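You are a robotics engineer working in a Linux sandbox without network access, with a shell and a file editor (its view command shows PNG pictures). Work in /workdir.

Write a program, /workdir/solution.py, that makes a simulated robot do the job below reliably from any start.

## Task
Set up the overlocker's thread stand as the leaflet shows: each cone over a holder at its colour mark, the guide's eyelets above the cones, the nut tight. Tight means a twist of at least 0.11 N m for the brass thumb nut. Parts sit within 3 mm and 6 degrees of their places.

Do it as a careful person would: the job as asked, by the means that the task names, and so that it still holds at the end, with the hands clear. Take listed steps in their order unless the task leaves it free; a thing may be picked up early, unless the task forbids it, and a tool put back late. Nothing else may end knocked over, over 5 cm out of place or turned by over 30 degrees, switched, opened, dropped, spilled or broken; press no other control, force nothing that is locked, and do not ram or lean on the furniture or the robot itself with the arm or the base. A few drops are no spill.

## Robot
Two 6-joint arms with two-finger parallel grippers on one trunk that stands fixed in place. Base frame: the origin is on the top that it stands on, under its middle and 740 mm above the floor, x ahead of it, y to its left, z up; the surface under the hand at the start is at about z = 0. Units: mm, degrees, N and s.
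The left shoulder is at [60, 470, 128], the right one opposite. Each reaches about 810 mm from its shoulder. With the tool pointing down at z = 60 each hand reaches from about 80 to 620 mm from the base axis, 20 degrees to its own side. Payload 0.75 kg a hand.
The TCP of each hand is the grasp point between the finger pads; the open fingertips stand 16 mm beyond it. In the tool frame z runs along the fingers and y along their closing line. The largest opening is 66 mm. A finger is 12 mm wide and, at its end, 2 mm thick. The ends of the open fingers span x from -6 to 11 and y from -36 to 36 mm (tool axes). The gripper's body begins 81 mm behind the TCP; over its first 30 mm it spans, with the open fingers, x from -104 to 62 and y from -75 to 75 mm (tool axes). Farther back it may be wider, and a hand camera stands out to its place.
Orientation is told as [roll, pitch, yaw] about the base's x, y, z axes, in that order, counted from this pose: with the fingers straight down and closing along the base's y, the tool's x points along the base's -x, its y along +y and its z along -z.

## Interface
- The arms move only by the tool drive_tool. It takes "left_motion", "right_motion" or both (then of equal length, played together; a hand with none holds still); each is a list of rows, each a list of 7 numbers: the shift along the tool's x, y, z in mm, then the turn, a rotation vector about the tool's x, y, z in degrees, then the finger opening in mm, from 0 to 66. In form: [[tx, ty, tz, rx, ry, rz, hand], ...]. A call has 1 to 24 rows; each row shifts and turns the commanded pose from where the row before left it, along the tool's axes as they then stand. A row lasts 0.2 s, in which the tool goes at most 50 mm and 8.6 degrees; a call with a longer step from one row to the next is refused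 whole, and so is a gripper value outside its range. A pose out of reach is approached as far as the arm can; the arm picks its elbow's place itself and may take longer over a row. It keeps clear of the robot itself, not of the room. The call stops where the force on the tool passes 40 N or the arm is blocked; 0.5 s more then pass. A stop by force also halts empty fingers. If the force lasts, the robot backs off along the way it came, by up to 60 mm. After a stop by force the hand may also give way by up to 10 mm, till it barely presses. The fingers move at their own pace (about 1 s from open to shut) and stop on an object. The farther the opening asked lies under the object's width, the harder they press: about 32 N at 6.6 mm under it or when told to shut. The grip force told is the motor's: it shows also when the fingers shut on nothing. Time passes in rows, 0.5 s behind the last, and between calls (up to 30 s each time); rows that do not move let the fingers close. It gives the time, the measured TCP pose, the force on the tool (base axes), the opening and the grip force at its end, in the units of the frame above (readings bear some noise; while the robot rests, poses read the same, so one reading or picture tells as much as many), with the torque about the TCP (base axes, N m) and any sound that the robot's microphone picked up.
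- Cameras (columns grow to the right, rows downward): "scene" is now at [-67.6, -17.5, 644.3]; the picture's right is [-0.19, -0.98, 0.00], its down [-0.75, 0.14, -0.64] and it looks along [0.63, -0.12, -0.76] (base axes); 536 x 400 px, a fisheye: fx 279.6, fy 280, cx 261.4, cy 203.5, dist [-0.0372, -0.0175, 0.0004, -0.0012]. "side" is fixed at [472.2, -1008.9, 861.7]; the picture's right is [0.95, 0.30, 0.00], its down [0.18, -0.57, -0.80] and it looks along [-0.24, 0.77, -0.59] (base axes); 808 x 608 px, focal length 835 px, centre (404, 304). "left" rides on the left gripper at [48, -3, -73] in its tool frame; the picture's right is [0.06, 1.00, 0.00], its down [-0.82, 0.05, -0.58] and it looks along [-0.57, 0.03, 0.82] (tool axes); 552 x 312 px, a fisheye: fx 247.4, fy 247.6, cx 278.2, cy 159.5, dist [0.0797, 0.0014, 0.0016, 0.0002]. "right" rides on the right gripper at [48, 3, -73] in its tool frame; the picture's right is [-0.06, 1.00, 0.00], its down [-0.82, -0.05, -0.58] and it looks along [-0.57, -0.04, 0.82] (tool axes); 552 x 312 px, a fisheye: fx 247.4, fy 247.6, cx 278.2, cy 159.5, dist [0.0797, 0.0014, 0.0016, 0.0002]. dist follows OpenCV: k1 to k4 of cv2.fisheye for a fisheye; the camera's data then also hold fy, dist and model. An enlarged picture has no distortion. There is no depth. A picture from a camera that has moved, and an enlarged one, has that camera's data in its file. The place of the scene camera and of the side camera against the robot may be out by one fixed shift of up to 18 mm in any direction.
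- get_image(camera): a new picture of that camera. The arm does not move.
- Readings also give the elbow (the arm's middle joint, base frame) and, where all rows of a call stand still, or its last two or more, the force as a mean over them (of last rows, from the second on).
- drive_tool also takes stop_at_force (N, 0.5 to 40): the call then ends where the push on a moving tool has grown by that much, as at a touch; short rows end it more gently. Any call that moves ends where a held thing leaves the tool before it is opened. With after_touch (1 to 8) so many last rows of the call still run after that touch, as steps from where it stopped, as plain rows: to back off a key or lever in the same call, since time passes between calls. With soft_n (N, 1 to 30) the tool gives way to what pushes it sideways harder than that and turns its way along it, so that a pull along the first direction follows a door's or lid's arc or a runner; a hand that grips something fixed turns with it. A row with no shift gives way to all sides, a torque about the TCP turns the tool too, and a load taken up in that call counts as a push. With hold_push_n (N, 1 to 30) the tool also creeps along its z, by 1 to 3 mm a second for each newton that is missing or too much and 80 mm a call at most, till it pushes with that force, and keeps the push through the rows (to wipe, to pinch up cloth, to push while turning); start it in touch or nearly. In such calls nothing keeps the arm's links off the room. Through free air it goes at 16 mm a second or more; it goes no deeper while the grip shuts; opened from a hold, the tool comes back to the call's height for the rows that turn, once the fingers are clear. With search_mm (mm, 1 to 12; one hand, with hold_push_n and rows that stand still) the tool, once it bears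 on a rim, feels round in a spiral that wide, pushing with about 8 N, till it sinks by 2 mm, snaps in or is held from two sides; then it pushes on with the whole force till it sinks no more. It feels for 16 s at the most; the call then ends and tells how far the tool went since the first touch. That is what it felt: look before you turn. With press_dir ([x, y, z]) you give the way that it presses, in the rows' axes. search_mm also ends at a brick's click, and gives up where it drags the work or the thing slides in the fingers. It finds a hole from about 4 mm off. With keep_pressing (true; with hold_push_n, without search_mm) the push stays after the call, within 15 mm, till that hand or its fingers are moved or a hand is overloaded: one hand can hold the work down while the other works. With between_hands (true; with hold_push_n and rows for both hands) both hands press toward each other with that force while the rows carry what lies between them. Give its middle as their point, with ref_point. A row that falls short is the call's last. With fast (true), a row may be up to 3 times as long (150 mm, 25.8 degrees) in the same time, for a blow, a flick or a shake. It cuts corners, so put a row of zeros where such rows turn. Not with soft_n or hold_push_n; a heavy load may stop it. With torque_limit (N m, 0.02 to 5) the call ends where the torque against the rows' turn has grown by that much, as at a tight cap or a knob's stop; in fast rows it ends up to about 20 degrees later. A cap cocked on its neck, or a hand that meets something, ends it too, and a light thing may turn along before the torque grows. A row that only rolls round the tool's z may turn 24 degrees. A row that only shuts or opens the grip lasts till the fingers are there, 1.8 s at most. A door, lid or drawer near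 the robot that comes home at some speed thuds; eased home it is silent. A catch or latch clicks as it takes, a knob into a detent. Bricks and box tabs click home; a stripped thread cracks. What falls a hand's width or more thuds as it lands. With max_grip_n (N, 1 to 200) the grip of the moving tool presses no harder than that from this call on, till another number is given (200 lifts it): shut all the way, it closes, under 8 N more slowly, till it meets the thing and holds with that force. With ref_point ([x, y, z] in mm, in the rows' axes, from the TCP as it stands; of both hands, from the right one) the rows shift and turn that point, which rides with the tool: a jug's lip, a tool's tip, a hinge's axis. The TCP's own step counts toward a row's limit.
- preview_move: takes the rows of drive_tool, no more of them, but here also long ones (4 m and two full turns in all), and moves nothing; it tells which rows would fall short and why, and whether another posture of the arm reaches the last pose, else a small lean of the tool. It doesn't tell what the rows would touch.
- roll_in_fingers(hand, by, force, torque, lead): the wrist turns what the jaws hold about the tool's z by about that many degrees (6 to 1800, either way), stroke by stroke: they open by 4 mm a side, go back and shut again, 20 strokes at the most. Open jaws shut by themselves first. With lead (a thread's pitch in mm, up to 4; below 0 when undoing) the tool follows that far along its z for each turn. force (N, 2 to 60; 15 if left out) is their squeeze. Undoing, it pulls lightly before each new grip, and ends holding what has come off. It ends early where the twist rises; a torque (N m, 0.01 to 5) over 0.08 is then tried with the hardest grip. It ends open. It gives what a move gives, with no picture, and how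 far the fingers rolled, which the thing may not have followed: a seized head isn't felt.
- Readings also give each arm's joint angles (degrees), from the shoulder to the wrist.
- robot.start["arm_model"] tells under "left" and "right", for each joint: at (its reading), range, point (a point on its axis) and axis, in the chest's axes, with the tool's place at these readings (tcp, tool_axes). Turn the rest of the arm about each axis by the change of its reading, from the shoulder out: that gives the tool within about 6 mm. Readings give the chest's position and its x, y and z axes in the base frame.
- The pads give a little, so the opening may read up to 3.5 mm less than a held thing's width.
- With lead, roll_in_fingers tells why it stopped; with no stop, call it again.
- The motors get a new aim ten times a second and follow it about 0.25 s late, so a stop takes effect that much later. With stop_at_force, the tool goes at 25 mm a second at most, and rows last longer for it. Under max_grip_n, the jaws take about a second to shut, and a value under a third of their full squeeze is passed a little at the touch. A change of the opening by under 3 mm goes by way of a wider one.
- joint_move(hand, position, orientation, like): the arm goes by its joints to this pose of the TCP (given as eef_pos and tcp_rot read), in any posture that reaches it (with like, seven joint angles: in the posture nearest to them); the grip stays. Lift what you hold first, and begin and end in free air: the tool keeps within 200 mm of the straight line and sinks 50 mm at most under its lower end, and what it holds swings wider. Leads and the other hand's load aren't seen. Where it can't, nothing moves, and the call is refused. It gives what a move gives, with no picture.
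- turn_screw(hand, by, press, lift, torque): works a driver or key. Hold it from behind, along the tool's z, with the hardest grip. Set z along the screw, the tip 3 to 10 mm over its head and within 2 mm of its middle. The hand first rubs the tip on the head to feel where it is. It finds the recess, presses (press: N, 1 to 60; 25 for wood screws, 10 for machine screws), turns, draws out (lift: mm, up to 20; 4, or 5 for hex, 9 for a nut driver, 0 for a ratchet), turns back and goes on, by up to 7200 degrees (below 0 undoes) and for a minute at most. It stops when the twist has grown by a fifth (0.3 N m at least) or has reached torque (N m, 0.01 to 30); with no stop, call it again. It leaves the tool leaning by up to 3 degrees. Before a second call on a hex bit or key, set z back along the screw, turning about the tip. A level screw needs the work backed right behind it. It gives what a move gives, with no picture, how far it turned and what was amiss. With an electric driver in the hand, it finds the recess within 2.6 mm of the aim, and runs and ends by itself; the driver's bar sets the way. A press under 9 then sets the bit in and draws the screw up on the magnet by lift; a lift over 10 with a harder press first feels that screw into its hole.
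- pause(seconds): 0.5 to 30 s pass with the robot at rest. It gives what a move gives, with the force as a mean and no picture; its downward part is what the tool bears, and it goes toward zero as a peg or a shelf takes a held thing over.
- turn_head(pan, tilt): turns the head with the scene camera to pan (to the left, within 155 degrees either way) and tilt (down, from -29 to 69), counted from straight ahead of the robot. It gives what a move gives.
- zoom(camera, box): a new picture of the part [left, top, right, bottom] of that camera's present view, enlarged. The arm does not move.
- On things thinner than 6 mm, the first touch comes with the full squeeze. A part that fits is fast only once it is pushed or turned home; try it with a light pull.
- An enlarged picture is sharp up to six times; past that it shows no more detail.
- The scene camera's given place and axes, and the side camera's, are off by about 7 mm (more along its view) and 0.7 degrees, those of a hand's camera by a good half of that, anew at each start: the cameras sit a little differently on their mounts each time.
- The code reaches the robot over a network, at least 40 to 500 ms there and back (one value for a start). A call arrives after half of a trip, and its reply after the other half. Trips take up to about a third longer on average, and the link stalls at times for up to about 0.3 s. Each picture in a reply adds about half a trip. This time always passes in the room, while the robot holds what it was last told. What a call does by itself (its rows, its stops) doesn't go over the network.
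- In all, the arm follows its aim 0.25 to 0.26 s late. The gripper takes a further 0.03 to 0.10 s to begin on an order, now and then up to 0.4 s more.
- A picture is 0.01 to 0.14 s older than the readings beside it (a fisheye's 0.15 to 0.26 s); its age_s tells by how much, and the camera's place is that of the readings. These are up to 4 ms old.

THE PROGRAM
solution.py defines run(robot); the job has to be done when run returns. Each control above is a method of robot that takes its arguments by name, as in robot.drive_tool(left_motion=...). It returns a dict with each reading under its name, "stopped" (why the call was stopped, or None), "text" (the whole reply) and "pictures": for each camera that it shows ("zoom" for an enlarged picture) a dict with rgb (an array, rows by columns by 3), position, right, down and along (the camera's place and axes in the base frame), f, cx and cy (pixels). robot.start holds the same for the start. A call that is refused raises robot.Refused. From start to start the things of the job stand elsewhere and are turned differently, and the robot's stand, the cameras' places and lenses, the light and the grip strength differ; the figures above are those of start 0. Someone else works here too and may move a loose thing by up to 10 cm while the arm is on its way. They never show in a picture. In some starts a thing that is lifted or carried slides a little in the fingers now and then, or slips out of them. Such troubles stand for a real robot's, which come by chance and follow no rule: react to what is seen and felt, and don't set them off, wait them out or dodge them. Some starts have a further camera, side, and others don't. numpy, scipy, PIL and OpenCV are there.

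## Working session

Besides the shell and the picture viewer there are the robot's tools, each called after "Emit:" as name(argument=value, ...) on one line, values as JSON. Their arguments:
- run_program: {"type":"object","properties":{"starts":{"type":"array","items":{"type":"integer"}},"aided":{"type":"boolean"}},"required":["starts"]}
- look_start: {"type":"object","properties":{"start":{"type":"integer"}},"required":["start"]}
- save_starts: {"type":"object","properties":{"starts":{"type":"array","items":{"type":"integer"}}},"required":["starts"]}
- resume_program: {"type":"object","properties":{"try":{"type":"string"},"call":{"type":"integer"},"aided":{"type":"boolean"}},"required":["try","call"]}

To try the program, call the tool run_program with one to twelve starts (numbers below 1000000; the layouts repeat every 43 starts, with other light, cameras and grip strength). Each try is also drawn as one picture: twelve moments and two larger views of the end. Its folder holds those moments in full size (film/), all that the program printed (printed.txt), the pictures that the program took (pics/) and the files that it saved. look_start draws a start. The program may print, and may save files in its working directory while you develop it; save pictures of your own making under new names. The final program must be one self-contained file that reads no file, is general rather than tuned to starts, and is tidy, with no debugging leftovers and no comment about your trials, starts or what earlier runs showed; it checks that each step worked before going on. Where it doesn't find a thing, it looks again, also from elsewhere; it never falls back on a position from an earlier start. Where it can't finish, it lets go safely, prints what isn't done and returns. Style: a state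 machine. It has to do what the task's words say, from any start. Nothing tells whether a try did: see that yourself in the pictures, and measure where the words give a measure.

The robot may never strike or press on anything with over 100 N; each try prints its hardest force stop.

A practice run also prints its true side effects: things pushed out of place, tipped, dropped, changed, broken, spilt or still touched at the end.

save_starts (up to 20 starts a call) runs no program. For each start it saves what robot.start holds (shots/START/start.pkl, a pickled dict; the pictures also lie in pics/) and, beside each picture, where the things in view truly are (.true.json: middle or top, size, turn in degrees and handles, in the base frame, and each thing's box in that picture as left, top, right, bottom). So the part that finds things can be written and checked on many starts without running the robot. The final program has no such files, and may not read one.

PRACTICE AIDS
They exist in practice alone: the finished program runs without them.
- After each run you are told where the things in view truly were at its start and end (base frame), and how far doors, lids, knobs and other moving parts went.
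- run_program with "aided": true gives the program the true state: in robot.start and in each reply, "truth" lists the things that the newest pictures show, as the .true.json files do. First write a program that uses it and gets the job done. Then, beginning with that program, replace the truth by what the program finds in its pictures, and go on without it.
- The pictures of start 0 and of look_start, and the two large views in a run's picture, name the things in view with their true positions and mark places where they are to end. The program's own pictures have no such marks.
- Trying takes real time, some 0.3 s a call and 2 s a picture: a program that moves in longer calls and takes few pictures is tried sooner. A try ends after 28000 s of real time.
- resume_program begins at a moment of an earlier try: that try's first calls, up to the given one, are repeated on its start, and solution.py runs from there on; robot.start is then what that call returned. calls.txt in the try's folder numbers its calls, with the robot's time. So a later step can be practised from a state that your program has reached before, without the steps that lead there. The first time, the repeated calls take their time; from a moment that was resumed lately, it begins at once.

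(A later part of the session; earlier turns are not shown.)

View /workdir/v/lv.png

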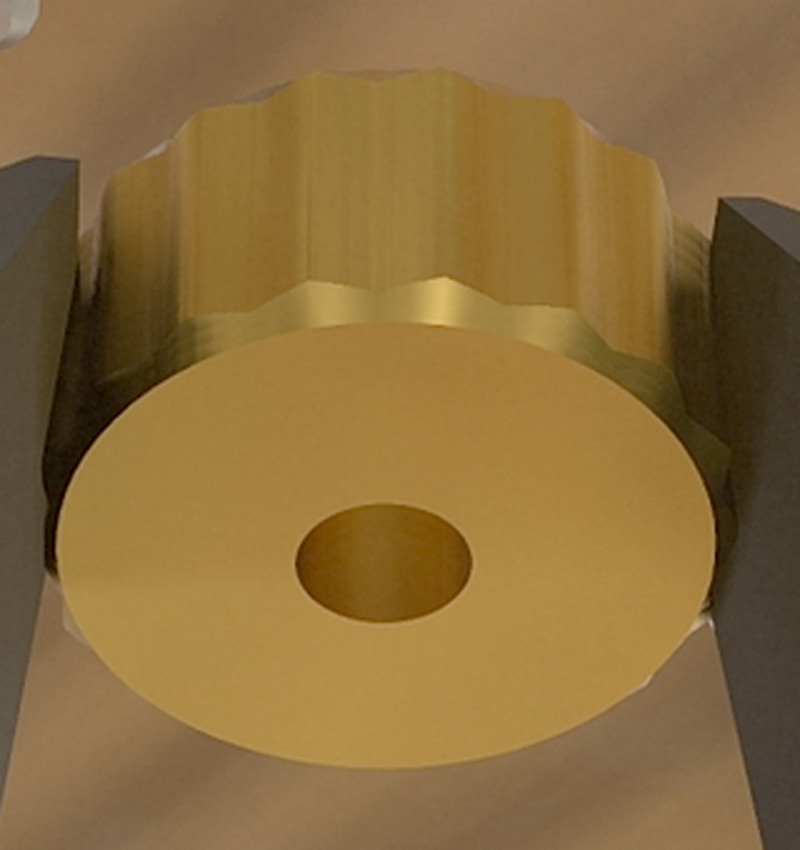

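```bash
cd /workdir && ls && wc -l src/*.py x/*.py && cat build.sh && cat resume.txt
```

```text
P1.pkl
PF.pkl
PF2.pkl
build.sh
bundle.py
dev.py
lv.py
mont.py
pics
resume.txt
rough.py
runs
shots
solution.py
src
src_old1
start0
t1.py
t10.py
t11.py
t12.py
t13.py
t2.py
t20.py
t21.py
t22.py
t23.py
t24.py
t3.py
t30.py
t31.py
t32.py
t4.py
t5.py
t6.py
t7.py
t8.py
t9.py
truth.py
v
x
xlib.py
   111 src/a_base.py
   322 src/b_vision.py
   219 src/c_parts.py
    82 src/d_chain.py
   250 src/e_arm.py
   152 src/f_head.py
    73 src/g_hand.py
   216 src/h_plan.py
   350 src/i_job.py
    23 x/common.py
    11 x/fric.py
    74 x/harness.py
    53 x/ins1.py
    14 x/map1.py
    17 x/nut1.py
    10 x/nut2.py
     6 x/nutlib.py
    31 x/sysid.py
    16 x/sysid2.py
    26 x/under.py
  2056 total
#!/bin/bash
# build.sh [experiment.py]: concatenates the sources (and an experiment that overrides run)
cd /workdir; cat src/*.py $@ > solution.py; python3 -c "import ast;ast.parse(open('solution.py').read())"
/workdir/runs/017_start1/ck/517.pkl
```

```bash
cd /workdir && cat src/a_base.py src/b_vision.py
```

```text
"""Sets up an overlocker's thread stand: holders, cones, two masts, the guide and the nut.

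The head camera maps the table. The hand cameras then measure, by fitting edge models of the
parts to their pictures, where a part lies, how it sits in the fingers and where its seat is.
Poses are 4x4 matrices; units are mm, degrees and N.
"""
import itertools
import math

import cv2
import numpy as np
from scipy.spatial import ConvexHull
from scipy.spatial.transform import Rotation

# ---------------------------------------------------------------------------------- geometry

X_AXIS, Y_AXIS, UP = np.eye(3)
TOOL_DOWN = np.diag([-1.0, 1.0, -1.0])


def vec(*values):
    return np.array(values, float)


def norm(v):
    return float(np.linalg.norm(v))


def unit(v):
    return v / np.maximum(np.linalg.norm(v, axis=-1, keepdims=True), 1e-9)


def wrap(angle, period=360.0):
    return (angle + period / 2) % period - period / 2


def rot(rotvec):
    return Rotation.from_rotvec(rotvec, degrees=True).as_matrix()


def rotvec(matrix):
    return Rotation.from_matrix(matrix[:3, :3]).as_rotvec(degrees=True)


def pose(position=(0, 0, 0), rotation=np.eye(3)):
    out = np.eye(4)
    out[:3, :3], out[:3, 3] = rotation, position
    return out


def upright(x, y, z=0.0, yaw=0.0):
    return pose((x, y, z), rot(UP * yaw))


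def inv(p):
    return pose(-p[:3, :3].T @ p[:3, 3], p[:3, :3].T)


def apply(p, points):
    return np.asarray(points, float) @ p[:3, :3].T + p[:3, 3]


def twist(x):
    """The pose of a shift x[:3] and a rotation vector x[3:]."""
    return pose(x[:3], rot(x[3:]))


def twists(rows):
    """Many twists at once; columns left out are zero."""
    rows = np.pad(rows, ((0, 0), (0, 6 - rows.shape[1])))
    out = np.tile(np.eye(4), (len(rows), 1, 1))
    out[:, :3, :3], out[:, :3, 3] = rot(rows[:, 3:]), rows[:, :3]
    return out


def untwist(p):
    return np.r_[p[:3, 3], rotvec(p)]


def shifted(p, by):
    return pose(p[:3, 3] + by, p[:3, :3])


def turned(p, by, about):
    """The pose p turned by a rotation vector about a point, both in the outer frame."""
    r = rot(by)
    return pose(about + r @ (p[:3, 3] - about), r @ p[:3, :3])


def heading(v):
    return math.degrees(math.atan2(v[1], v[0]))


def yaw_of(p):
    return heading(p[:3, 0])


def tilt_of(p):
    return math.degrees(math.acos(np.clip(p[2, 2], -1, 1)))


def level(angle):
    """The horizontal unit vector of a heading."""
    return vec(math.cos(math.radians(angle)), math.sin(math.radians(angle)), 0)


def tool_rotation(yaw, lean=0.0):
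    """Fingers down, the camera looking toward the heading yaw, the tips swung that way by lean."""
    return rot(UP * yaw) @ rot(-Y_AXIS * lean) @ TOOL_DOWN


# ------------------------------------------------------------------------------------ vision

BRIGHT, EITHER, DARK = 1, 0, -1     # how the inner side of an edge looks against the outer


class View:
    """A picture with its lens. Its frame has x to the right, y down and z along the view."""

    def __init__(self, picture):
        self.rgb = np.asarray(picture["rgb"], np.float32)
        self.size = vec(self.rgb.shape[1], self.rgb.shape[0])
        self.f = vec(picture["f"], picture.get("fy", picture["f"]))
        self.dist = picture["dist"] if picture.get("model") == "fisheye" else None
        self.centre = vec(picture["cx"], picture["cy"]) - 0.5
        axes = np.array([picture["right"], picture["down"], picture["along"]], float).T
        self.pose = pose(picture["position"], Rotation.from_matrix(axes).as_matrix())
        self.tones = cv2.GaussianBlur(self.rgb, (0, 0), 0.7) + 24.0

    def _bend(self, angle):
        return angle * (1 + sum(k * angle ** (2 * i + 2) for i, k in enumerate(self.dist)))

    def project(self, points):
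        flat, depth = points[..., :2], points[..., 2:]
        if self.dist is None:
            return self.centre + self.f * flat / np.maximum(depth, 1e-3)
        radius = np.maximum(np.linalg.norm(flat, axis=-1, keepdims=True), 1e-9)
        angle = np.minimum(np.arctan2(radius, depth), 1.45)
        return self.centre + self.f * flat / radius * self._bend(angle)

    def rays(self, pixels):
        flat = (np.asarray(pixels, float) - self.centre) / self.f
        if self.dist is not None:
            radius = np.maximum(np.linalg.norm(flat, axis=-1, keepdims=True), 1e-9)
            table = np.linspace(0, 1.4, 1400)
            flat = flat / radius * np.tan(np.interp(radius, self._bend(table), table))
        return unit(np.concatenate([flat, np.ones_like(flat[..., :1])], -1))

    def contains(self, pixels, border=3.0):
        inside = np.all((pixels > border) & (pixels < self.size - 1 - border), axis=-1)
        if self.dist is not None:
            inside &= np.linalg.norm(pixels - self.centre, axis=-1) < 0.5 * self.size[0] - border
        return inside

    @staticmethod
    def sample(image, pixels):
        grid = pixels.reshape(-1, pixels.shape[-2], 2).astype(np.float32)
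        out = cv2.remap(image, grid, None, cv2.INTER_LINEAR, borderMode=cv2.BORDER_REPLICATE)
        return out.reshape(pixels.shape[:-1] + image.shape[2:])


class Shape:
    """The visible edges of a rigid part, and the convex solids with which it hides things."""

    def __init__(self, step=2.0):
        self.step = step
        self.straight = []      # point, tangent, normal a, normal b, rounding, tone, crease, weight
        self.lathes = []
        self.solids = []        # plane normals and offsets
        self._table = None

    def line(self, a, b, face_a, face_b, rounding=0.0, tone=EITHER, crease=True, weight=1.0):
        a, b = np.array(a, float), np.array(b, float)
        count = max(2, round(norm(b - a) / self.step - 0.26))
        for t in (np.arange(count) + 0.5) / count:
            self.straight.append(np.r_[a + t * (b - a), unit(b - a), face_a, face_b,
                                       rounding, tone, crease, weight])

    def rectangle(self, centre, size, tone, weight=1.0):
        """The outline of a mark or a hole on a face that looks up."""
        for side, along, half, span in ((X_AXIS, Y_AXIS, size[0] / 2, size[1] / 2),
                                        (Y_AXIS, X_AXIS, size[1] / 2, size[0] / 2)):
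            for out in (side, -side):
                middle, reach = np.array(centre, float) + out * half, along * (span - 0.5)
                self.line(middle - reach, middle + reach, UP, UP + 1e-3 * out, 0, tone, True, weight)

    def box(self, centre, size, rounding=0.0, tone=EITHER, crease=False, weight=1.0, foot=True):
        centre, half = np.array(centre, float), np.array(size, float) / 2
        axes = np.eye(3)
        self.solid(np.r_[axes, -axes], np.r_[centre + half, half - centre])
        for i, j, k in ((2, 0, 1), (2, 1, 0), (0, 1, 2)):
            for si, sj in itertools.product((1, -1), repeat=2):
                if weight and (foot or i != 2 or si > 0):
                    a, b = si * axes[i], sj * axes[j]
                    middle = centre + a * (half[i] - rounding) + b * (half[j] - rounding)
                    reach = axes[k] * (half[k] - max(rounding, 0.5))
                    self.line(middle - reach, middle + reach, a, b, rounding, tone, crease, weight)

    def lathe(self, profile, at=(0, 0), tone=EITHER, creases=None, weight=1.0, solid=True):
        """A convex body of revolution: (radius, height) from the foot up.

        creases gives, for a corner of the profile, the tone of the face over it against the one
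        under it."""
        profile, at = np.array(profile, float), vec(*at, 0)
        along = np.diff(profile, axis=0)
        normals = np.r_[[[0, -1]], unit(np.c_[along[:, 1], -along[:, 0]]), [[0, 1]]]
        if weight:
            self.lathes.append((profile, normals, at, tone, creases or {}, weight))
        if solid:
            ring = np.array([level(a) for a in range(0, 360, 20)])
            planes = [[-UP, UP]] + [ring * n[0] + UP * n[1] for n in normals[1:-1]]
            offsets = [[-profile[0, 1], profile[-1, 1]]]
            offsets += [np.full(len(ring), n @ p) for n, p in zip(normals[1:-1], profile)]
            planes = np.concatenate(planes)
            self.solid(planes, np.concatenate(offsets) + planes @ at)

    def circle(self, centre, radius, tone, weight=1.0):
        """The rim of a hole or a spot on a face that looks up."""
        count = max(12, round(2 * math.pi * radius / self.step - 0.26))
        for angle in np.arange(count) * 360 / count:
            out = level(angle)
            self.straight.append(np.r_[centre + radius * out, np.cross(UP, out), UP,
                                       UP + 1e-3 * out, 0, tone, True, weight])

    def hull(self, points):
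        planes = np.unique(ConvexHull(points).equations.round(5), axis=0)
        self.solid(planes[:, :3], -planes[:, 3])

    def solid(self, normals, offsets):
        self.solids.append((np.array(normals, float), np.array(offsets, float)))

    def add(self, other, shift=(0, 0, 0), edges=True):
        shift = np.array(shift, float)
        self.solids += [(n, d + n @ shift) for n, d in other.solids]
        if edges:
            self.straight += [np.r_[row[:3] + shift, row[3:]] for row in other.straight]
            self.lathes += [(p, n, at + shift, *rest) for p, n, at, *rest in other.lathes]
        self._table = None
        return self

    def edges(self, eye):
        """Rows of point, tangent, outward direction, tone and weight (0 where no edge shows)."""
        rows = [self._straight_edges(eye)] if self.straight else []
        for lathe in self.lathes:
            rows += self._lathe_edges(eye, *lathe)
        return np.concatenate(rows)

    def _straight_edges(self, eye):
        if self._table is None:
            self._table = np.array(self.straight)
        point, tangent, a, b, rest = np.split(self._table, [3, 6, 9, 12], axis=1)
        rounding, tone, crease, weight = rest.T
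        sight = unit(eye - point)
        sees_a, sees_b = np.sum(sight * a, 1) > 0, np.sum(sight * b, 1) > 0
        outline = sees_a != sees_b
        across = unit(np.cross(tangent, sight))
        across *= np.sign(np.sum(across * (a + b), 1))[:, None]
        out = np.where(outline[:, None], across, unit(b - a))
        point = point + rounding[:, None] * np.where(outline[:, None], across, unit(a + b))
        facing = np.minimum(np.sum(sight * a, 1), np.sum(sight * b, 1)) > 0.15
        tone = np.where(outline | (np.sum(a * b, 1) > 0.9), tone, EITHER)
        return np.c_[point, tangent, out, tone, weight * (outline | (facing & (crease > 0)))]

    def _lathe_edges(self, eye, profile, normals, at, tone, creases, weight):
        eye, rows = eye - at, []
        for i, (radius, height) in enumerate(profile):
            angles = np.linspace(0, 2 * np.pi, max(12, round(6.3 * radius / self.step)), False)
            ring = np.c_[np.cos(angles), np.sin(angles), 0 * angles]
            point = radius * ring + height * UP
            under, over = (ring * n[0] + UP * n[1] for n in normals[i:i + 2])
            sight = unit(eye - point)
            low, high = np.sum(sight * under, 1), np.sum(sight * over, 1)
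            outline = (low > 0) != (high > 0)
            crease = (low > 0.05) & (high > 0.05) & (i in creases)
            rows.append(np.c_[point + at, np.cross(UP, ring),
                              np.where(outline[:, None], under + over, under - over),
                              np.where(outline, tone, creases.get(i, EITHER)),
                              weight * (outline | crease)])
        for low, high, (out, up) in zip(profile, profile[1:], normals[1:]):
            cosine = (out * low[0] - up * (eye[2] - low[1])) / (out * norm(eye[:2]) + 1e-9)
            count = max(1, round(norm(high - low) / self.step - 0.26))
            line = low + np.outer((np.arange(count) + 0.5) / count, high - low)
            for side in (1, -1):
                ring = level(heading(eye) + side * math.degrees(math.acos(np.clip(cosine, -1, 1))))
                rest = np.r_[out * UP - up * ring, out * ring + up * UP, tone,
                             weight * (abs(cosine) < 0.99)]
                rows.append(np.c_[np.outer(line[:, 0], ring) + np.outer(line[:, 1], UP) + at,
                                  np.tile(rest, (count, 1))])
        return rows

    def hides(self, eye, points, margin):
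        """Which points lie behind this shape, grown by margin, for an eye (all in its frame)."""
        hidden = np.zeros(len(points), bool)
        for normals, offsets in self.solids:
            start = normals @ eye - offsets - margin
            rate = (points - eye) @ normals.T
            cross = -start / np.where(np.abs(rate) < 1e-9, 1e-9, rate)
            enter = np.where(rate < 0, cross, 0).max(1)
            leave = np.where(rate >= 0, cross, 1).min(1)
            hidden |= enter < np.minimum(leave, 1)
        return hidden


class Fit:
    """A fitted pose, with the share of the expected edges that the pictures show there."""

    def __init__(self, where, support, count, spread, information):
        self.pose, self.support, self.count = where, support, count
        self.spread, self.information = spread, information


def visible_edges(shape, where, covers, margin):
    """The edges of a shape at a pose in the camera's frame, less those hidden by the covers."""
    eye = inv(where)[:3, 3]
    rows = shape.edges(eye)
    index = np.flatnonzero(rows[:, 10] > 0)
    rows = rows[index]
    lifted = rows[:, :3] + 0.4 * unit(rows[:, 6:9]) + 1.5 * unit(eye - rows[:, :3])
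    shown = ~shape.hides(eye, lifted, -0.1)
    points = apply(where, rows[:, :3])
    for cover, at in covers:
        back = inv(at)
        shown &= ~cover.hides(back[:3, 3], apply(back, points), margin)
    shown &= points[:, 2] > 15
    return rows[shown], index[shown]


def image_edges(view, rows, where):
    """Pixel, outward normal and tangent in a view of each edge sample."""
    pixel = view.project(apply(where, rows[:, :3]))
    tangent = unit(view.project(apply(where, rows[:, :3] + 0.1 * rows[:, 3:6])) - pixel)
    normal = np.c_[-tangent[:, 1], tangent[:, 0]]
    out = view.project(apply(where, rows[:, :3] + 0.1 * unit(rows[:, 6:9]))) - pixel
    return pixel, normal * np.where(np.sum(normal * out, 1) < 0, -1, 1)[:, None], tangent


def edge_strength(step, tone):
    """How well a colour step from inside to outside agrees with the tone of an edge."""
    agrees = (tone == EITHER) | (step[..., 2] * tone < 0)
    return np.linalg.norm(step, axis=-1) * agrees


def match_edges(view, rows, where, reach):
    """For each sample the pixel of the nearest fitting edge within reach, and its strength."""
    pixel, normal, tangent = image_edges(view, rows, where)
    offsets = np.arange(-reach - 1.5, reach + 1.6, 0.5)
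    grid = pixel[:, None] + offsets[:, None] * normal[:, None]
    profile = sum(view.sample(view.tones, grid + k * tangent[:, None]) for k in (-1.2, 0, 1.2)) / 3
    height = edge_strength((profile[:, 4:] - profile[:, :-4]) / 2, rows[:, 9:10])
    strength = height[:, 1:-1] / profile[:, 3:-3].mean(2)
    offsets = offsets[2:-2]
    left, mid, right = height[:, :-2], height[:, 1:-1], height[:, 2:]
    merit = np.sqrt(strength) * ((mid >= left) & (mid > right)) / (1 + (offsets[1:-1] / reach) ** 2)
    best, each = merit.argmax(1), np.arange(len(rows))
    left, mid, right = left[each, best], mid[each, best], right[each, best]
    fine = 0.25 * (left - right) / np.minimum(left - 2 * mid + right, -1e-9)
    found = pixel + (offsets[best + 1] + np.clip(fine, -0.5, 0.5))[:, None] * normal
    return found, strength[each, best] * (merit[each, best] > 0), view.contains(pixel)


def fit(shape, views, guess, sigma, covers=(), reaches=(8, 4, 2.5, 2), start=None):
    """Refines a shape's pose in the camera's frame on views taken from one place.

    sigma is how far the shape may be off the guess, along and about its own axes."""
    prior = np.diag(1 / np.array(sigma, float) ** 2)
    where = guess if start is None else start
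    for reach in reaches:
        rows, _ = visible_edges(shape, where, covers, 1.0 + reach / 4)
        parts, expected = [], 0.0
        for view in views if len(rows) else ():
            found, strength, inside = match_edges(view, rows, where, reach)
            good = inside & (strength > 0.012)
            parts.append(np.c_[rows[good, :6], view.rays(found[good]), strength[good],
                               rows[good, 10], np.full(good.sum(), view.f[0])])
            expected += rows[inside, 10].sum()
        if sum(map(len, parts)) < 8:
            return Fit(where, 0.0, 0, 9.9, prior)
        point, tangent, ray, rest = np.split(np.concatenate(parts), [3, 6, 9], axis=1)
        strength, worth, focal = rest.T
        trust = np.minimum(strength / 0.06, 1) * worth
        for width in np.geomspace(reach, max(0.5, reach / 5), 5):
            plane = unit(np.cross(ray @ where[:3, :3], tangent))
            sight = point - inv(where)[:3, 3]
            scale = focal / np.linalg.norm(sight, axis=1)
            miss = np.sum(plane * sight, 1) * scale
            slope = np.c_[plane, np.radians(np.cross(point, plane))] * scale[:, None]
            weight = trust / (1 + (miss / width) ** 2) ** 2 / max(1.0, reach / 3) ** 2
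            information = slope.T @ (slope * weight[:, None]) + prior
            pull = slope.T @ (weight * miss) + prior @ untwist(inv(guess) @ where)
            where = where @ twist(-np.linalg.solve(information, pull))
    close = np.abs(miss) < np.clip(focal / 500, 0.9, 1.5)
    support = np.sum((np.minimum(strength / 0.03, 1) * worth)[close]) / expected
    spread = math.sqrt(np.mean(miss[close] ** 2)) if close.any() else 9.9
    return Fit(where, float(support), int(close.sum()), spread, information)


def search(shape, views, candidates, covers=(), blur=1.5, keep=3, apart=3.0):
    """The best few of many nearby poses in the camera's frame, by the edges under their outline."""
    candidates = np.asarray(candidates)
    middle = candidates[len(candidates) // 2]
    rows, _ = visible_edges(shape, middle, covers, 2.0)
    if len(rows) < 8:
        return []
    rows = rows[::1 + len(rows) // 220]
    points = np.einsum("cij,nj->cni", candidates[:, :3, :3], rows[:, :3]) + candidates[:, None, :3, 3]
    score = np.zeros(len(candidates))
    for view in views:
        _, normal, _ = image_edges(view, rows, middle)
        soft = np.log(cv2.GaussianBlur(view.tones, (0, 0), blur))
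        pixels, reach = view.project(points), 1.2 * blur * normal
        step = view.sample(soft, pixels + reach) - view.sample(soft, pixels - reach)
        strength = edge_strength(step, rows[:, 9])
        score += (strength / (strength + 0.25) * view.contains(pixels)) @ rows[:, 10]
    best = []
    for i in np.argsort(-score)[:400]:
        if all(np.abs(points[i] - points[j]).max() > apart for j in best):
            best.append(i)
            if len(best) == keep:
                break
    return list(candidates[best])


def grid(*spans):
    """All combinations of offsets, for (half range, step) pairs."""
    return np.array(list(itertools.product(
        *(np.arange(-round(half / step), round(half / step) + 1) * step for half, step in spans))))


def sliding(span, step, turn=0.0, turn_step=1.0):
    """The twists of a thing that is slid and turned on the table."""
    return grid((span, step), (span, step), (0, 1), (0, 1), (0, 1), (turn, turn_step))
```

```bash
cd /workdir && cat src/c_parts.py src/d_chain.py
```

```text
# --------------------------------------------------------------------------------- the parts
# The stand's frame lies on the table under the socket, x away from the robot and y to its left.
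# A part's frame lies under its middle and is turned like the stand's once the part is in place.

PLATE_TOP, SOCKET_TOP, PIN_TOP = 16.0, 38.0, 76.0
PIN_X, MARK_X, PIN_YS = -60.0, -98.0, (117.0, 39.0, -39.0, -117.0)
RACK_TOP, RACK_FLOOR, RACK_HOLE_Y = 22.0, 4.0, 35.0
LOWER_SHOULDER, LOWER_TOP = 90.0, 110.0
UPPER_SHOULDER, UPPER_TENON, UPPER_TOP = 70.0, 83.0, 99.0
GUIDE_TOP, NUT_TOP, HOLDER_TOP, CONE_TOP = 14.0, 12.0, 40.0, 110.0


def plate_shape():
    shape = Shape(2.5)
    shape.box((-42.6, 0, PLATE_TOP / 2), (124.5, 329.3, PLATE_TOP), 3, BRIGHT)
    for y in PIN_YS:
        shape.rectangle((MARK_X, y, PLATE_TOP + 0.3), (9, 40), DARK)
        shape.lathe([(3, PLATE_TOP), (3, PIN_TOP - 2), (2.1, PIN_TOP)], (PIN_X, y), DARK, weight=0.5)
    for y in (150, -150):
        shape.circle(vec(7, y, PLATE_TOP + 0.3), 3.7, DARK)
    shape.box((0, 0, (SOCKET_TOP + PLATE_TOP) / 2), (26, 31.7, SOCKET_TOP - PLATE_TOP), 2,
              weight=0.3, foot=False)
    shape.rectangle((0, 0, SOCKET_TOP), (12.7, 18.7), DARK)
    return shape


def rack_shape():
    shape = Shape(2)
    shape.box((0, 0, RACK_TOP / 2), (50, 130, RACK_TOP), 2, crease=True)
    return shape


def leaflet_shape():
    """The leaflet's board on its easel; the frame lies at the middle of its lower edge."""
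    shape, face = Shape(5), unit(vec(-265, 0, 148))
    corners = [(0, 210.5, 1), (0, -210.5, 1), (148, -210.5, 265), (148, 210.5, 265)]
    for a, b, out in zip(corners, np.roll(corners, -1, 0), (-UP, -Y_AXIS, UP, Y_AXIS)):
        shape.line(a, b, face, face + 1e-3 * out, 0, BRIGHT)
    shape.hull(corners + [(190, 210.5, 0), (190, -210.5, 0)])
    return shape


def holder_shape():
    shape = Shape(1.5)
    shape.lathe([(23, 0), (23, 14), (18, HOLDER_TOP)], creases={2: BRIGHT})
    shape.circle(vec(0, 0, HOLDER_TOP), 3.5, DARK)
    return shape


def cone_shape():
    shape = Shape(2)
    shape.lathe([(29.2, 0), (28.3, 6.3)])
    shape.lathe([(29.25, 6.3), (21, 97.8)], creases={1: EITHER})
    shape.lathe([(13, 97.8), (11, CONE_TOP)], creases={1: BRIGHT})
    shape.circle(vec(0, 0, CONE_TOP), 7.9, DARK)
    return shape


def lower_shape():
    shape = Shape(1)
    shape.box((0, 0, LOWER_SHOULDER / 2), (12, 18, LOWER_SHOULDER), crease=True)
    shape.box((0, 0, (LOWER_SHOULDER + LOWER_TOP - 1) / 2), (6, 12, LOWER_TOP - 1 - LOWER_SHOULDER),
              crease=True, foot=False)
    shape.rectangle((0, 0, LOWER_TOP), (4, 10), EITHER)
    return shape


def upper_shape():
    shape = Shape(1)
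    shape.box((0, 0, UPPER_SHOULDER / 2), (11.8, 17.8, UPPER_SHOULDER), 0.8, crease=True)
    shape.box((0, 0, (UPPER_SHOULDER + UPPER_TENON - 1) / 2), (6, 12, UPPER_TENON - 1 - UPPER_SHOULDER),
              crease=True, foot=False)
    shape.lathe([(2.5, UPPER_TENON), (2.5, UPPER_TOP - 1), (1.5, UPPER_TOP)])
    return shape


def guide_shape():
    shape = Shape(2)
    shape.box((0, 0, GUIDE_TOP / 2), (16, 260, GUIDE_TOP), 2)
    shape.rectangle((0, 0, GUIDE_TOP), (6.7, 12.7), DARK)
    for y in PIN_YS:
        shape.lathe([(7, 3), (7, 9)], (PIN_X, y), creases={1: EITHER})
        shape.circle(vec(PIN_X, y, 9), 2.8, EITHER)
        shape.box((-30.5, y, 5.3), (44, 5, 4.7))
    return shape


def nut_shape():
    shape = Shape(1)
    shape.lathe([(11.8, 0), (11.8, NUT_TOP - 1), (11, NUT_TOP)], creases={2: EITHER})
    shape.circle(vec(0, 0, NUT_TOP), 2.75, DARK)
    return shape


def finger_outline(opening):
    """The edges of the fingertips that the hand's own camera sees, in the tool's frame."""
    shape, face = Shape(1.5), unit(vec(48, 0, -80))
    for side in (1, -1):
        for a, b, out in (((7.13, -0.08, 15.96), (-1.5, -0.08, 15.99), (0, -1, 0)),
                          ((-2.0, 0.08, 15.49), (-16.54, 4.12, -25), (-1, -1, 0)),
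                          ((7.83, 3.71, 15.66), (13.24, 14.09, -10), (1, 0, 1))):
            a, b = (vec(x, side * (opening / 2 + y), z) for x, y, z in (a, b))
            shape.line(a, b, face, face + 1e-3 * vec(*out) * (1, side, 1), 0, DARK)
    return shape


def finger_solids(opening):
    """What the fingers hide from the hand's own camera."""
    shape = Shape()
    tip = [(x, y, 16) for x in (-2, 8) for y in (0, 3.7)]
    tip += [(-16.5, 4.1, -25), (13.3, 14.1, -10), (13, 3, -10)]
    tip += [(x, y, -60) for x in (-28, 23) for y in (7, 34)]
    for side in (1, -1):
        for corners in (tip, itertools.product((-20, 19), (6, 50), (-24, -70))):
            shape.hull([(x, side * (opening / 2 + y), z) for x, y, z in corners])
    return shape


# Colours against the plate's white: brightness, red over green and green over blue, as logarithms,
# and how far each may stray.
TINTS = {"white": ((0.0, 0.0, 0.0), (0.25, 0.08, 0.09)),
         "table": ((-0.5, 0.26, 0.33), (0.35, 0.07, 0.11)),
         "beech": ((-0.3, 0.2, 0.34), (0.1, 0.04, 0.08)),
         "grey": ((-0.5, 0.0, -0.03), (0.25, 0.08, 0.12)),
         "brass": ((-0.35, 0.17, 0.75), (0.4, 0.07, 0.22)),
         "yellow": ((-0.25, 0.21, 1.3), (0.4, 0.12, 0.45)),
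         "teal": ((-0.5, -0.75, -0.06), (0.4, 0.3, 0.15)),
         "black": ((-1.5, 0.03, -0.02), (0.45, 0.12, 0.14)),
         "red": ((-0.45, 0.95, 0.1), (0.4, 0.3, 0.16))}
THREADS = ("yellow", "teal", "black", "red")


def likeness(colours, white, tint):
    """How much colours are like a tint, from 0 to 1."""
    ratio = np.log((colours + 12) / (white + 12))
    features = np.stack([ratio.max(-1), ratio[..., 0] - ratio[..., 1],
                         ratio[..., 1] - ratio[..., 2]], -1)
    middle, spread = TINTS[tint]
    return np.exp(-0.5 * np.sum(((features - middle) / spread) ** 2, -1))


class Kind:
    """A sort of thing: its shape, and points of it or beside it with the tint they show."""

    def __init__(self, name, shape, tints, size, period):
        self.name, self.shape, self.size = name, shape, size
        self.period = period        # the turn after which it looks the same; 0 for a round thing
        self.tints = {tint: np.array(points, float) for tint, points in tints.items()}


class PartKind(Kind):
    """A sort of part. It is gripped at the height pinch, where it has these widths along x and y.

    Its foot begins to go into the stand at the height mouth, and comes to rest at the height seat."""

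    def __init__(self, name, shape, tints, size, period, pinch, widths, mouth, seat):
        super().__init__(name, shape, tints, size, period)
        self.pinch, self.widths, self.mouth, self.seat = pinch * UP, widths, mouth, seat
        self.outline = shape.edges(vec(-500, 0, 500))[:, :3]
        self.height = self.outline[:, 2].max()
        self.outline = self.outline[np.unique((self.outline / 9).round(), True, axis=0)[1]]

    def width(self, turn):
        """The width between the fingers for a tool that heads so far off the part's x."""
        return self.widths[abs(wrap(turn, 180)) < 45]


def along_y(ys, x, z):
    return [(x, y, z) for y in ys]


def cone_kind(tint):
    body = [(-10, y, z) for y in (-12, 0, 12) for z in (25, 50, 75)]
    beside = along_y((-38, 38), 0, 45) + [(-11, 0, 106), (-42, 0, 0)]
    return PartKind(tint + " cone", cone_shape(), {tint: body, "not " + tint: beside},
                    66, 0, pinch=84, widths=(45, 45), mouth=PIN_TOP, seat=PLATE_TOP)


PLATE = Kind("plate", plate_shape(), {
    "white": [(x, y, 16) for x in (-85, -35, 8) for y in (-155, -80, 25, 80, 155)],
    "table": [(x, y, 0) for x in (-117, 48) for y in (-140, 0, 140)] + along_y((-185, 185), -42, 0)},
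    180, 360)
LEAFLET = Kind("leaflet", leaflet_shape(), {
    "white": [(0.56 * z, y, z) for y in (-203, 203) for z in (20, 90, 160, 240)]
    + along_y((-150, -50, 50, 150), 4, 7),
    "table": along_y((-180, -60, 60, 180), -10, 0),
    "not white": [(0.56 * z, y, z) for y in (-232, 232) for z in (160, 240)]}, 250, 360)
HOLDER = PartKind("holder", holder_shape(), {
    "white": [(0, -11, 40), (0, 11, 40), (11, 0, 40), (-11, 0, 40), (-19, 0, 25)],
    "not white": [(0, -32, 20), (0, 32, 20), (34, 0, 40), (-34, 0, 0)]},
    36, 0, pinch=14, widths=(46, 46), mouth=PIN_TOP, seat=PLATE_TOP)
CONES = {tint: cone_kind(tint) for tint in THREADS}
LOWER = PartKind("lower mast", lower_shape(), {"grey": [(0, 0, z) for z in (40, 60, 80, 100)]},
                 40, 180, pinch=75, widths=(12, 18), mouth=SOCKET_TOP, seat=PLATE_TOP)
UPPER = PartKind("upper mast", upper_shape(), {"black": [(0, 0, z) for z in (30, 45, 60)]},
                 40, 180, pinch=50, widths=(12, 18), mouth=LOWER.seat + LOWER_TOP,
                 seat=LOWER.seat + LOWER_SHOULDER)
GUIDE = PartKind("guide", guide_shape(), {
    "grey": along_y((-120, -85, -50, -18, 18, 50, 85, 120), 0, 11),
    "table": along_y((-80, 0, 80), -26, 0) + along_y((-146, 146), 0, 7)},
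    145, 360, pinch=9.5, widths=(16, None), mouth=UPPER.seat + UPPER_TOP,
    seat=UPPER.seat + UPPER_SHOULDER)
NUT = PartKind("nut", nut_shape(), {
    "brass": [(*(6.5 * level(a))[:2], NUT_TOP) for a in range(0, 360, 60)],
    "not brass": [(*(21 * level(a))[:2], 6) for a in range(0, 360, 60)]},
    22, 0, pinch=9.5, widths=(23.6, 23.6), mouth=GUIDE.mouth, seat=GUIDE.seat + GUIDE_TOP)
# What the guide and the nut go onto, with its frame at the tip of the stud.
MATES = {kind: Shape().add(first.shape, UP * (first.seat - kind.mouth))
         .add(second.shape, UP * (second.seat - kind.mouth))
         for kind, first, second in ((GUIDE, LOWER, UPPER), (NUT, UPPER, GUIDE))}
IN_RACK = {LOWER: pose((0, RACK_HOLE_Y, RACK_FLOOR)), UPPER: pose((0, -RACK_HOLE_Y, RACK_FLOOR))}
EMPTY_RACK = rack_shape()
RACK = Kind("rack", rack_shape().add(LOWER.shape, IN_RACK[LOWER][:3, 3])
            .add(UPPER.shape, IN_RACK[UPPER][:3, 3]), {
    "beech": [(x, y, RACK_TOP) for x in (-18, 18) for y in (-55, -10, 10, 55)],
    "not beech": along_y((-40, 0, 40), -36, 0) + along_y((-80, 80), 0, 0),
    "black": [(0, -RACK_HOLE_Y, z) for z in (35, 50, 65)]}, 95, 360)


# ---------------------------------------------------------------------------------- the arms

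JOINTS = [0, 1, 3, 4, 5, 6]     # the third of the seven readings is no joint
ELBOW_STRAIGHT = 11.3           # the elbow's reading at the arm's full stretch


class Chain:
    """The kinematics of one arm."""

    def __init__(self, model, chest):
        self.zero = np.array(model["at"], float)[JOINTS]
        self.limits = np.array(model["range"], float)[JOINTS]
        self.points = apply(chest, np.array(model["point"])[JOINTS])
        self.axes = unit(np.array(model["axis"])[JOINTS] @ chest[:3, :3].T)
        axes = Rotation.from_matrix(np.array(model["tool_axes"]).T).as_matrix()
        self.tool = chest @ pose(model["tcp"], axes)
        self.shoulder, elbow, wrist = self.points[[1, 2, 4]]
        self.stretch = norm(elbow - self.shoulder) + norm(wrist - elbow)
        self.wrist = apply(inv(self.tool), wrist)
        self.skew = np.array([np.cross(np.eye(3), axis) for axis in self.axes])

    def frames(self, q):
        """The tool's pose, and a point on each joint's axis and that axis."""
        angles = np.radians(q - self.zero)[:, None, None]
        turns = np.eye(3) + np.sin(angles) * self.skew + (1 - np.cos(angles)) * self.skew @ self.skew
        rotation, shift, points, axes = np.eye(3), np.zeros(3), [], []
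        for turn, point, axis in zip(turns, self.points, self.axes):
            points.append(rotation @ point + shift)
            axes.append(rotation @ axis)
            rotation = rotation @ turn
            shift = points[-1] - rotation @ point
        return pose(shift, rotation) @ self.tool, np.array(points), np.array(axes)

    def forward(self, q):
        return self.frames(q)[0]

    def jacobian(self, q):
        """The tool's pose, and its shift (mm) and turn (degrees) for a degree of each joint."""
        tool, points, axes = self.frames(q)
        return tool, np.c_[np.radians(np.cross(axes, tool[:3, 3] - points)), axes].T

    def slack(self, tool):
        """How far the arm is from its full stretch with the tool at this pose."""
        return self.stretch - norm(apply(tool, self.wrist) - self.shoulder)

    def forearm(self, tool):
        """Points along the forearm with the tool at this pose."""
        wrist = apply(tool, self.wrist)
        back = self.shoulder - wrist
        rise = math.sqrt(max(0, self.stretch ** 2 - back @ back))
        elbow = (back + rise * unit(UP - unit(back) * unit(back)[2])) / 2
        return wrist + np.outer((0.17, 0.34, 0.51), elbow)

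    def posture(self, tool):
        """Rough joint angles for a tool pose, with the elbow up."""
        out = apply(tool, self.wrist) - self.shoulder
        bend = 2 * math.degrees(math.acos(min(1.0, norm(out) / self.stretch)))
        upper = math.degrees(math.atan2(norm(out[:2]), out[2])) - bend / 2
        pitch = math.degrees(math.atan2(tool[:3, 2] @ level(heading(out)), tool[2, 2])) % 360
        side = math.copysign(1, self.shoulder[1])
        return vec(-side * heading(out), upper - ELBOW_STRAIGHT, bend + ELBOW_STRAIGHT, 0,
                   max(15, pitch - upper - bend), side * wrap(heading(-tool[:3, 0]) - heading(out)))

    def inverse(self, target, seed=None):
        """The joint angles near seed that give a tool pose, or None."""
        q = self.posture(target) if seed is None else np.array(seed, float)
        for _ in range(30 if self.slack(target) > 0 else 0):
            tool, jacobian = self.jacobian(q)
            miss = np.r_[target[:3, 3] - tool[:3, 3], rotvec(target[:3, :3] @ tool[:3, :3].T)]
            if np.abs(miss).max() < 2e-3:
                return q
            step = np.linalg.solve(jacobian.T @ jacobian + 1e-5 * np.eye(6), jacobian.T @ miss)
            q += step * min(1.0, 20 / np.abs(step).max())
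            q[2] = max(q[2], ELBOW_STRAIGHT + 0.5)
        return None


def read_tool(reply, hand):
    turn = Rotation.from_euler("xyz", reply[hand + "_tcp_rot"], degrees=True).as_matrix()
    return pose(reply[hand + "_eef_pos"], turn @ TOOL_DOWN)
```

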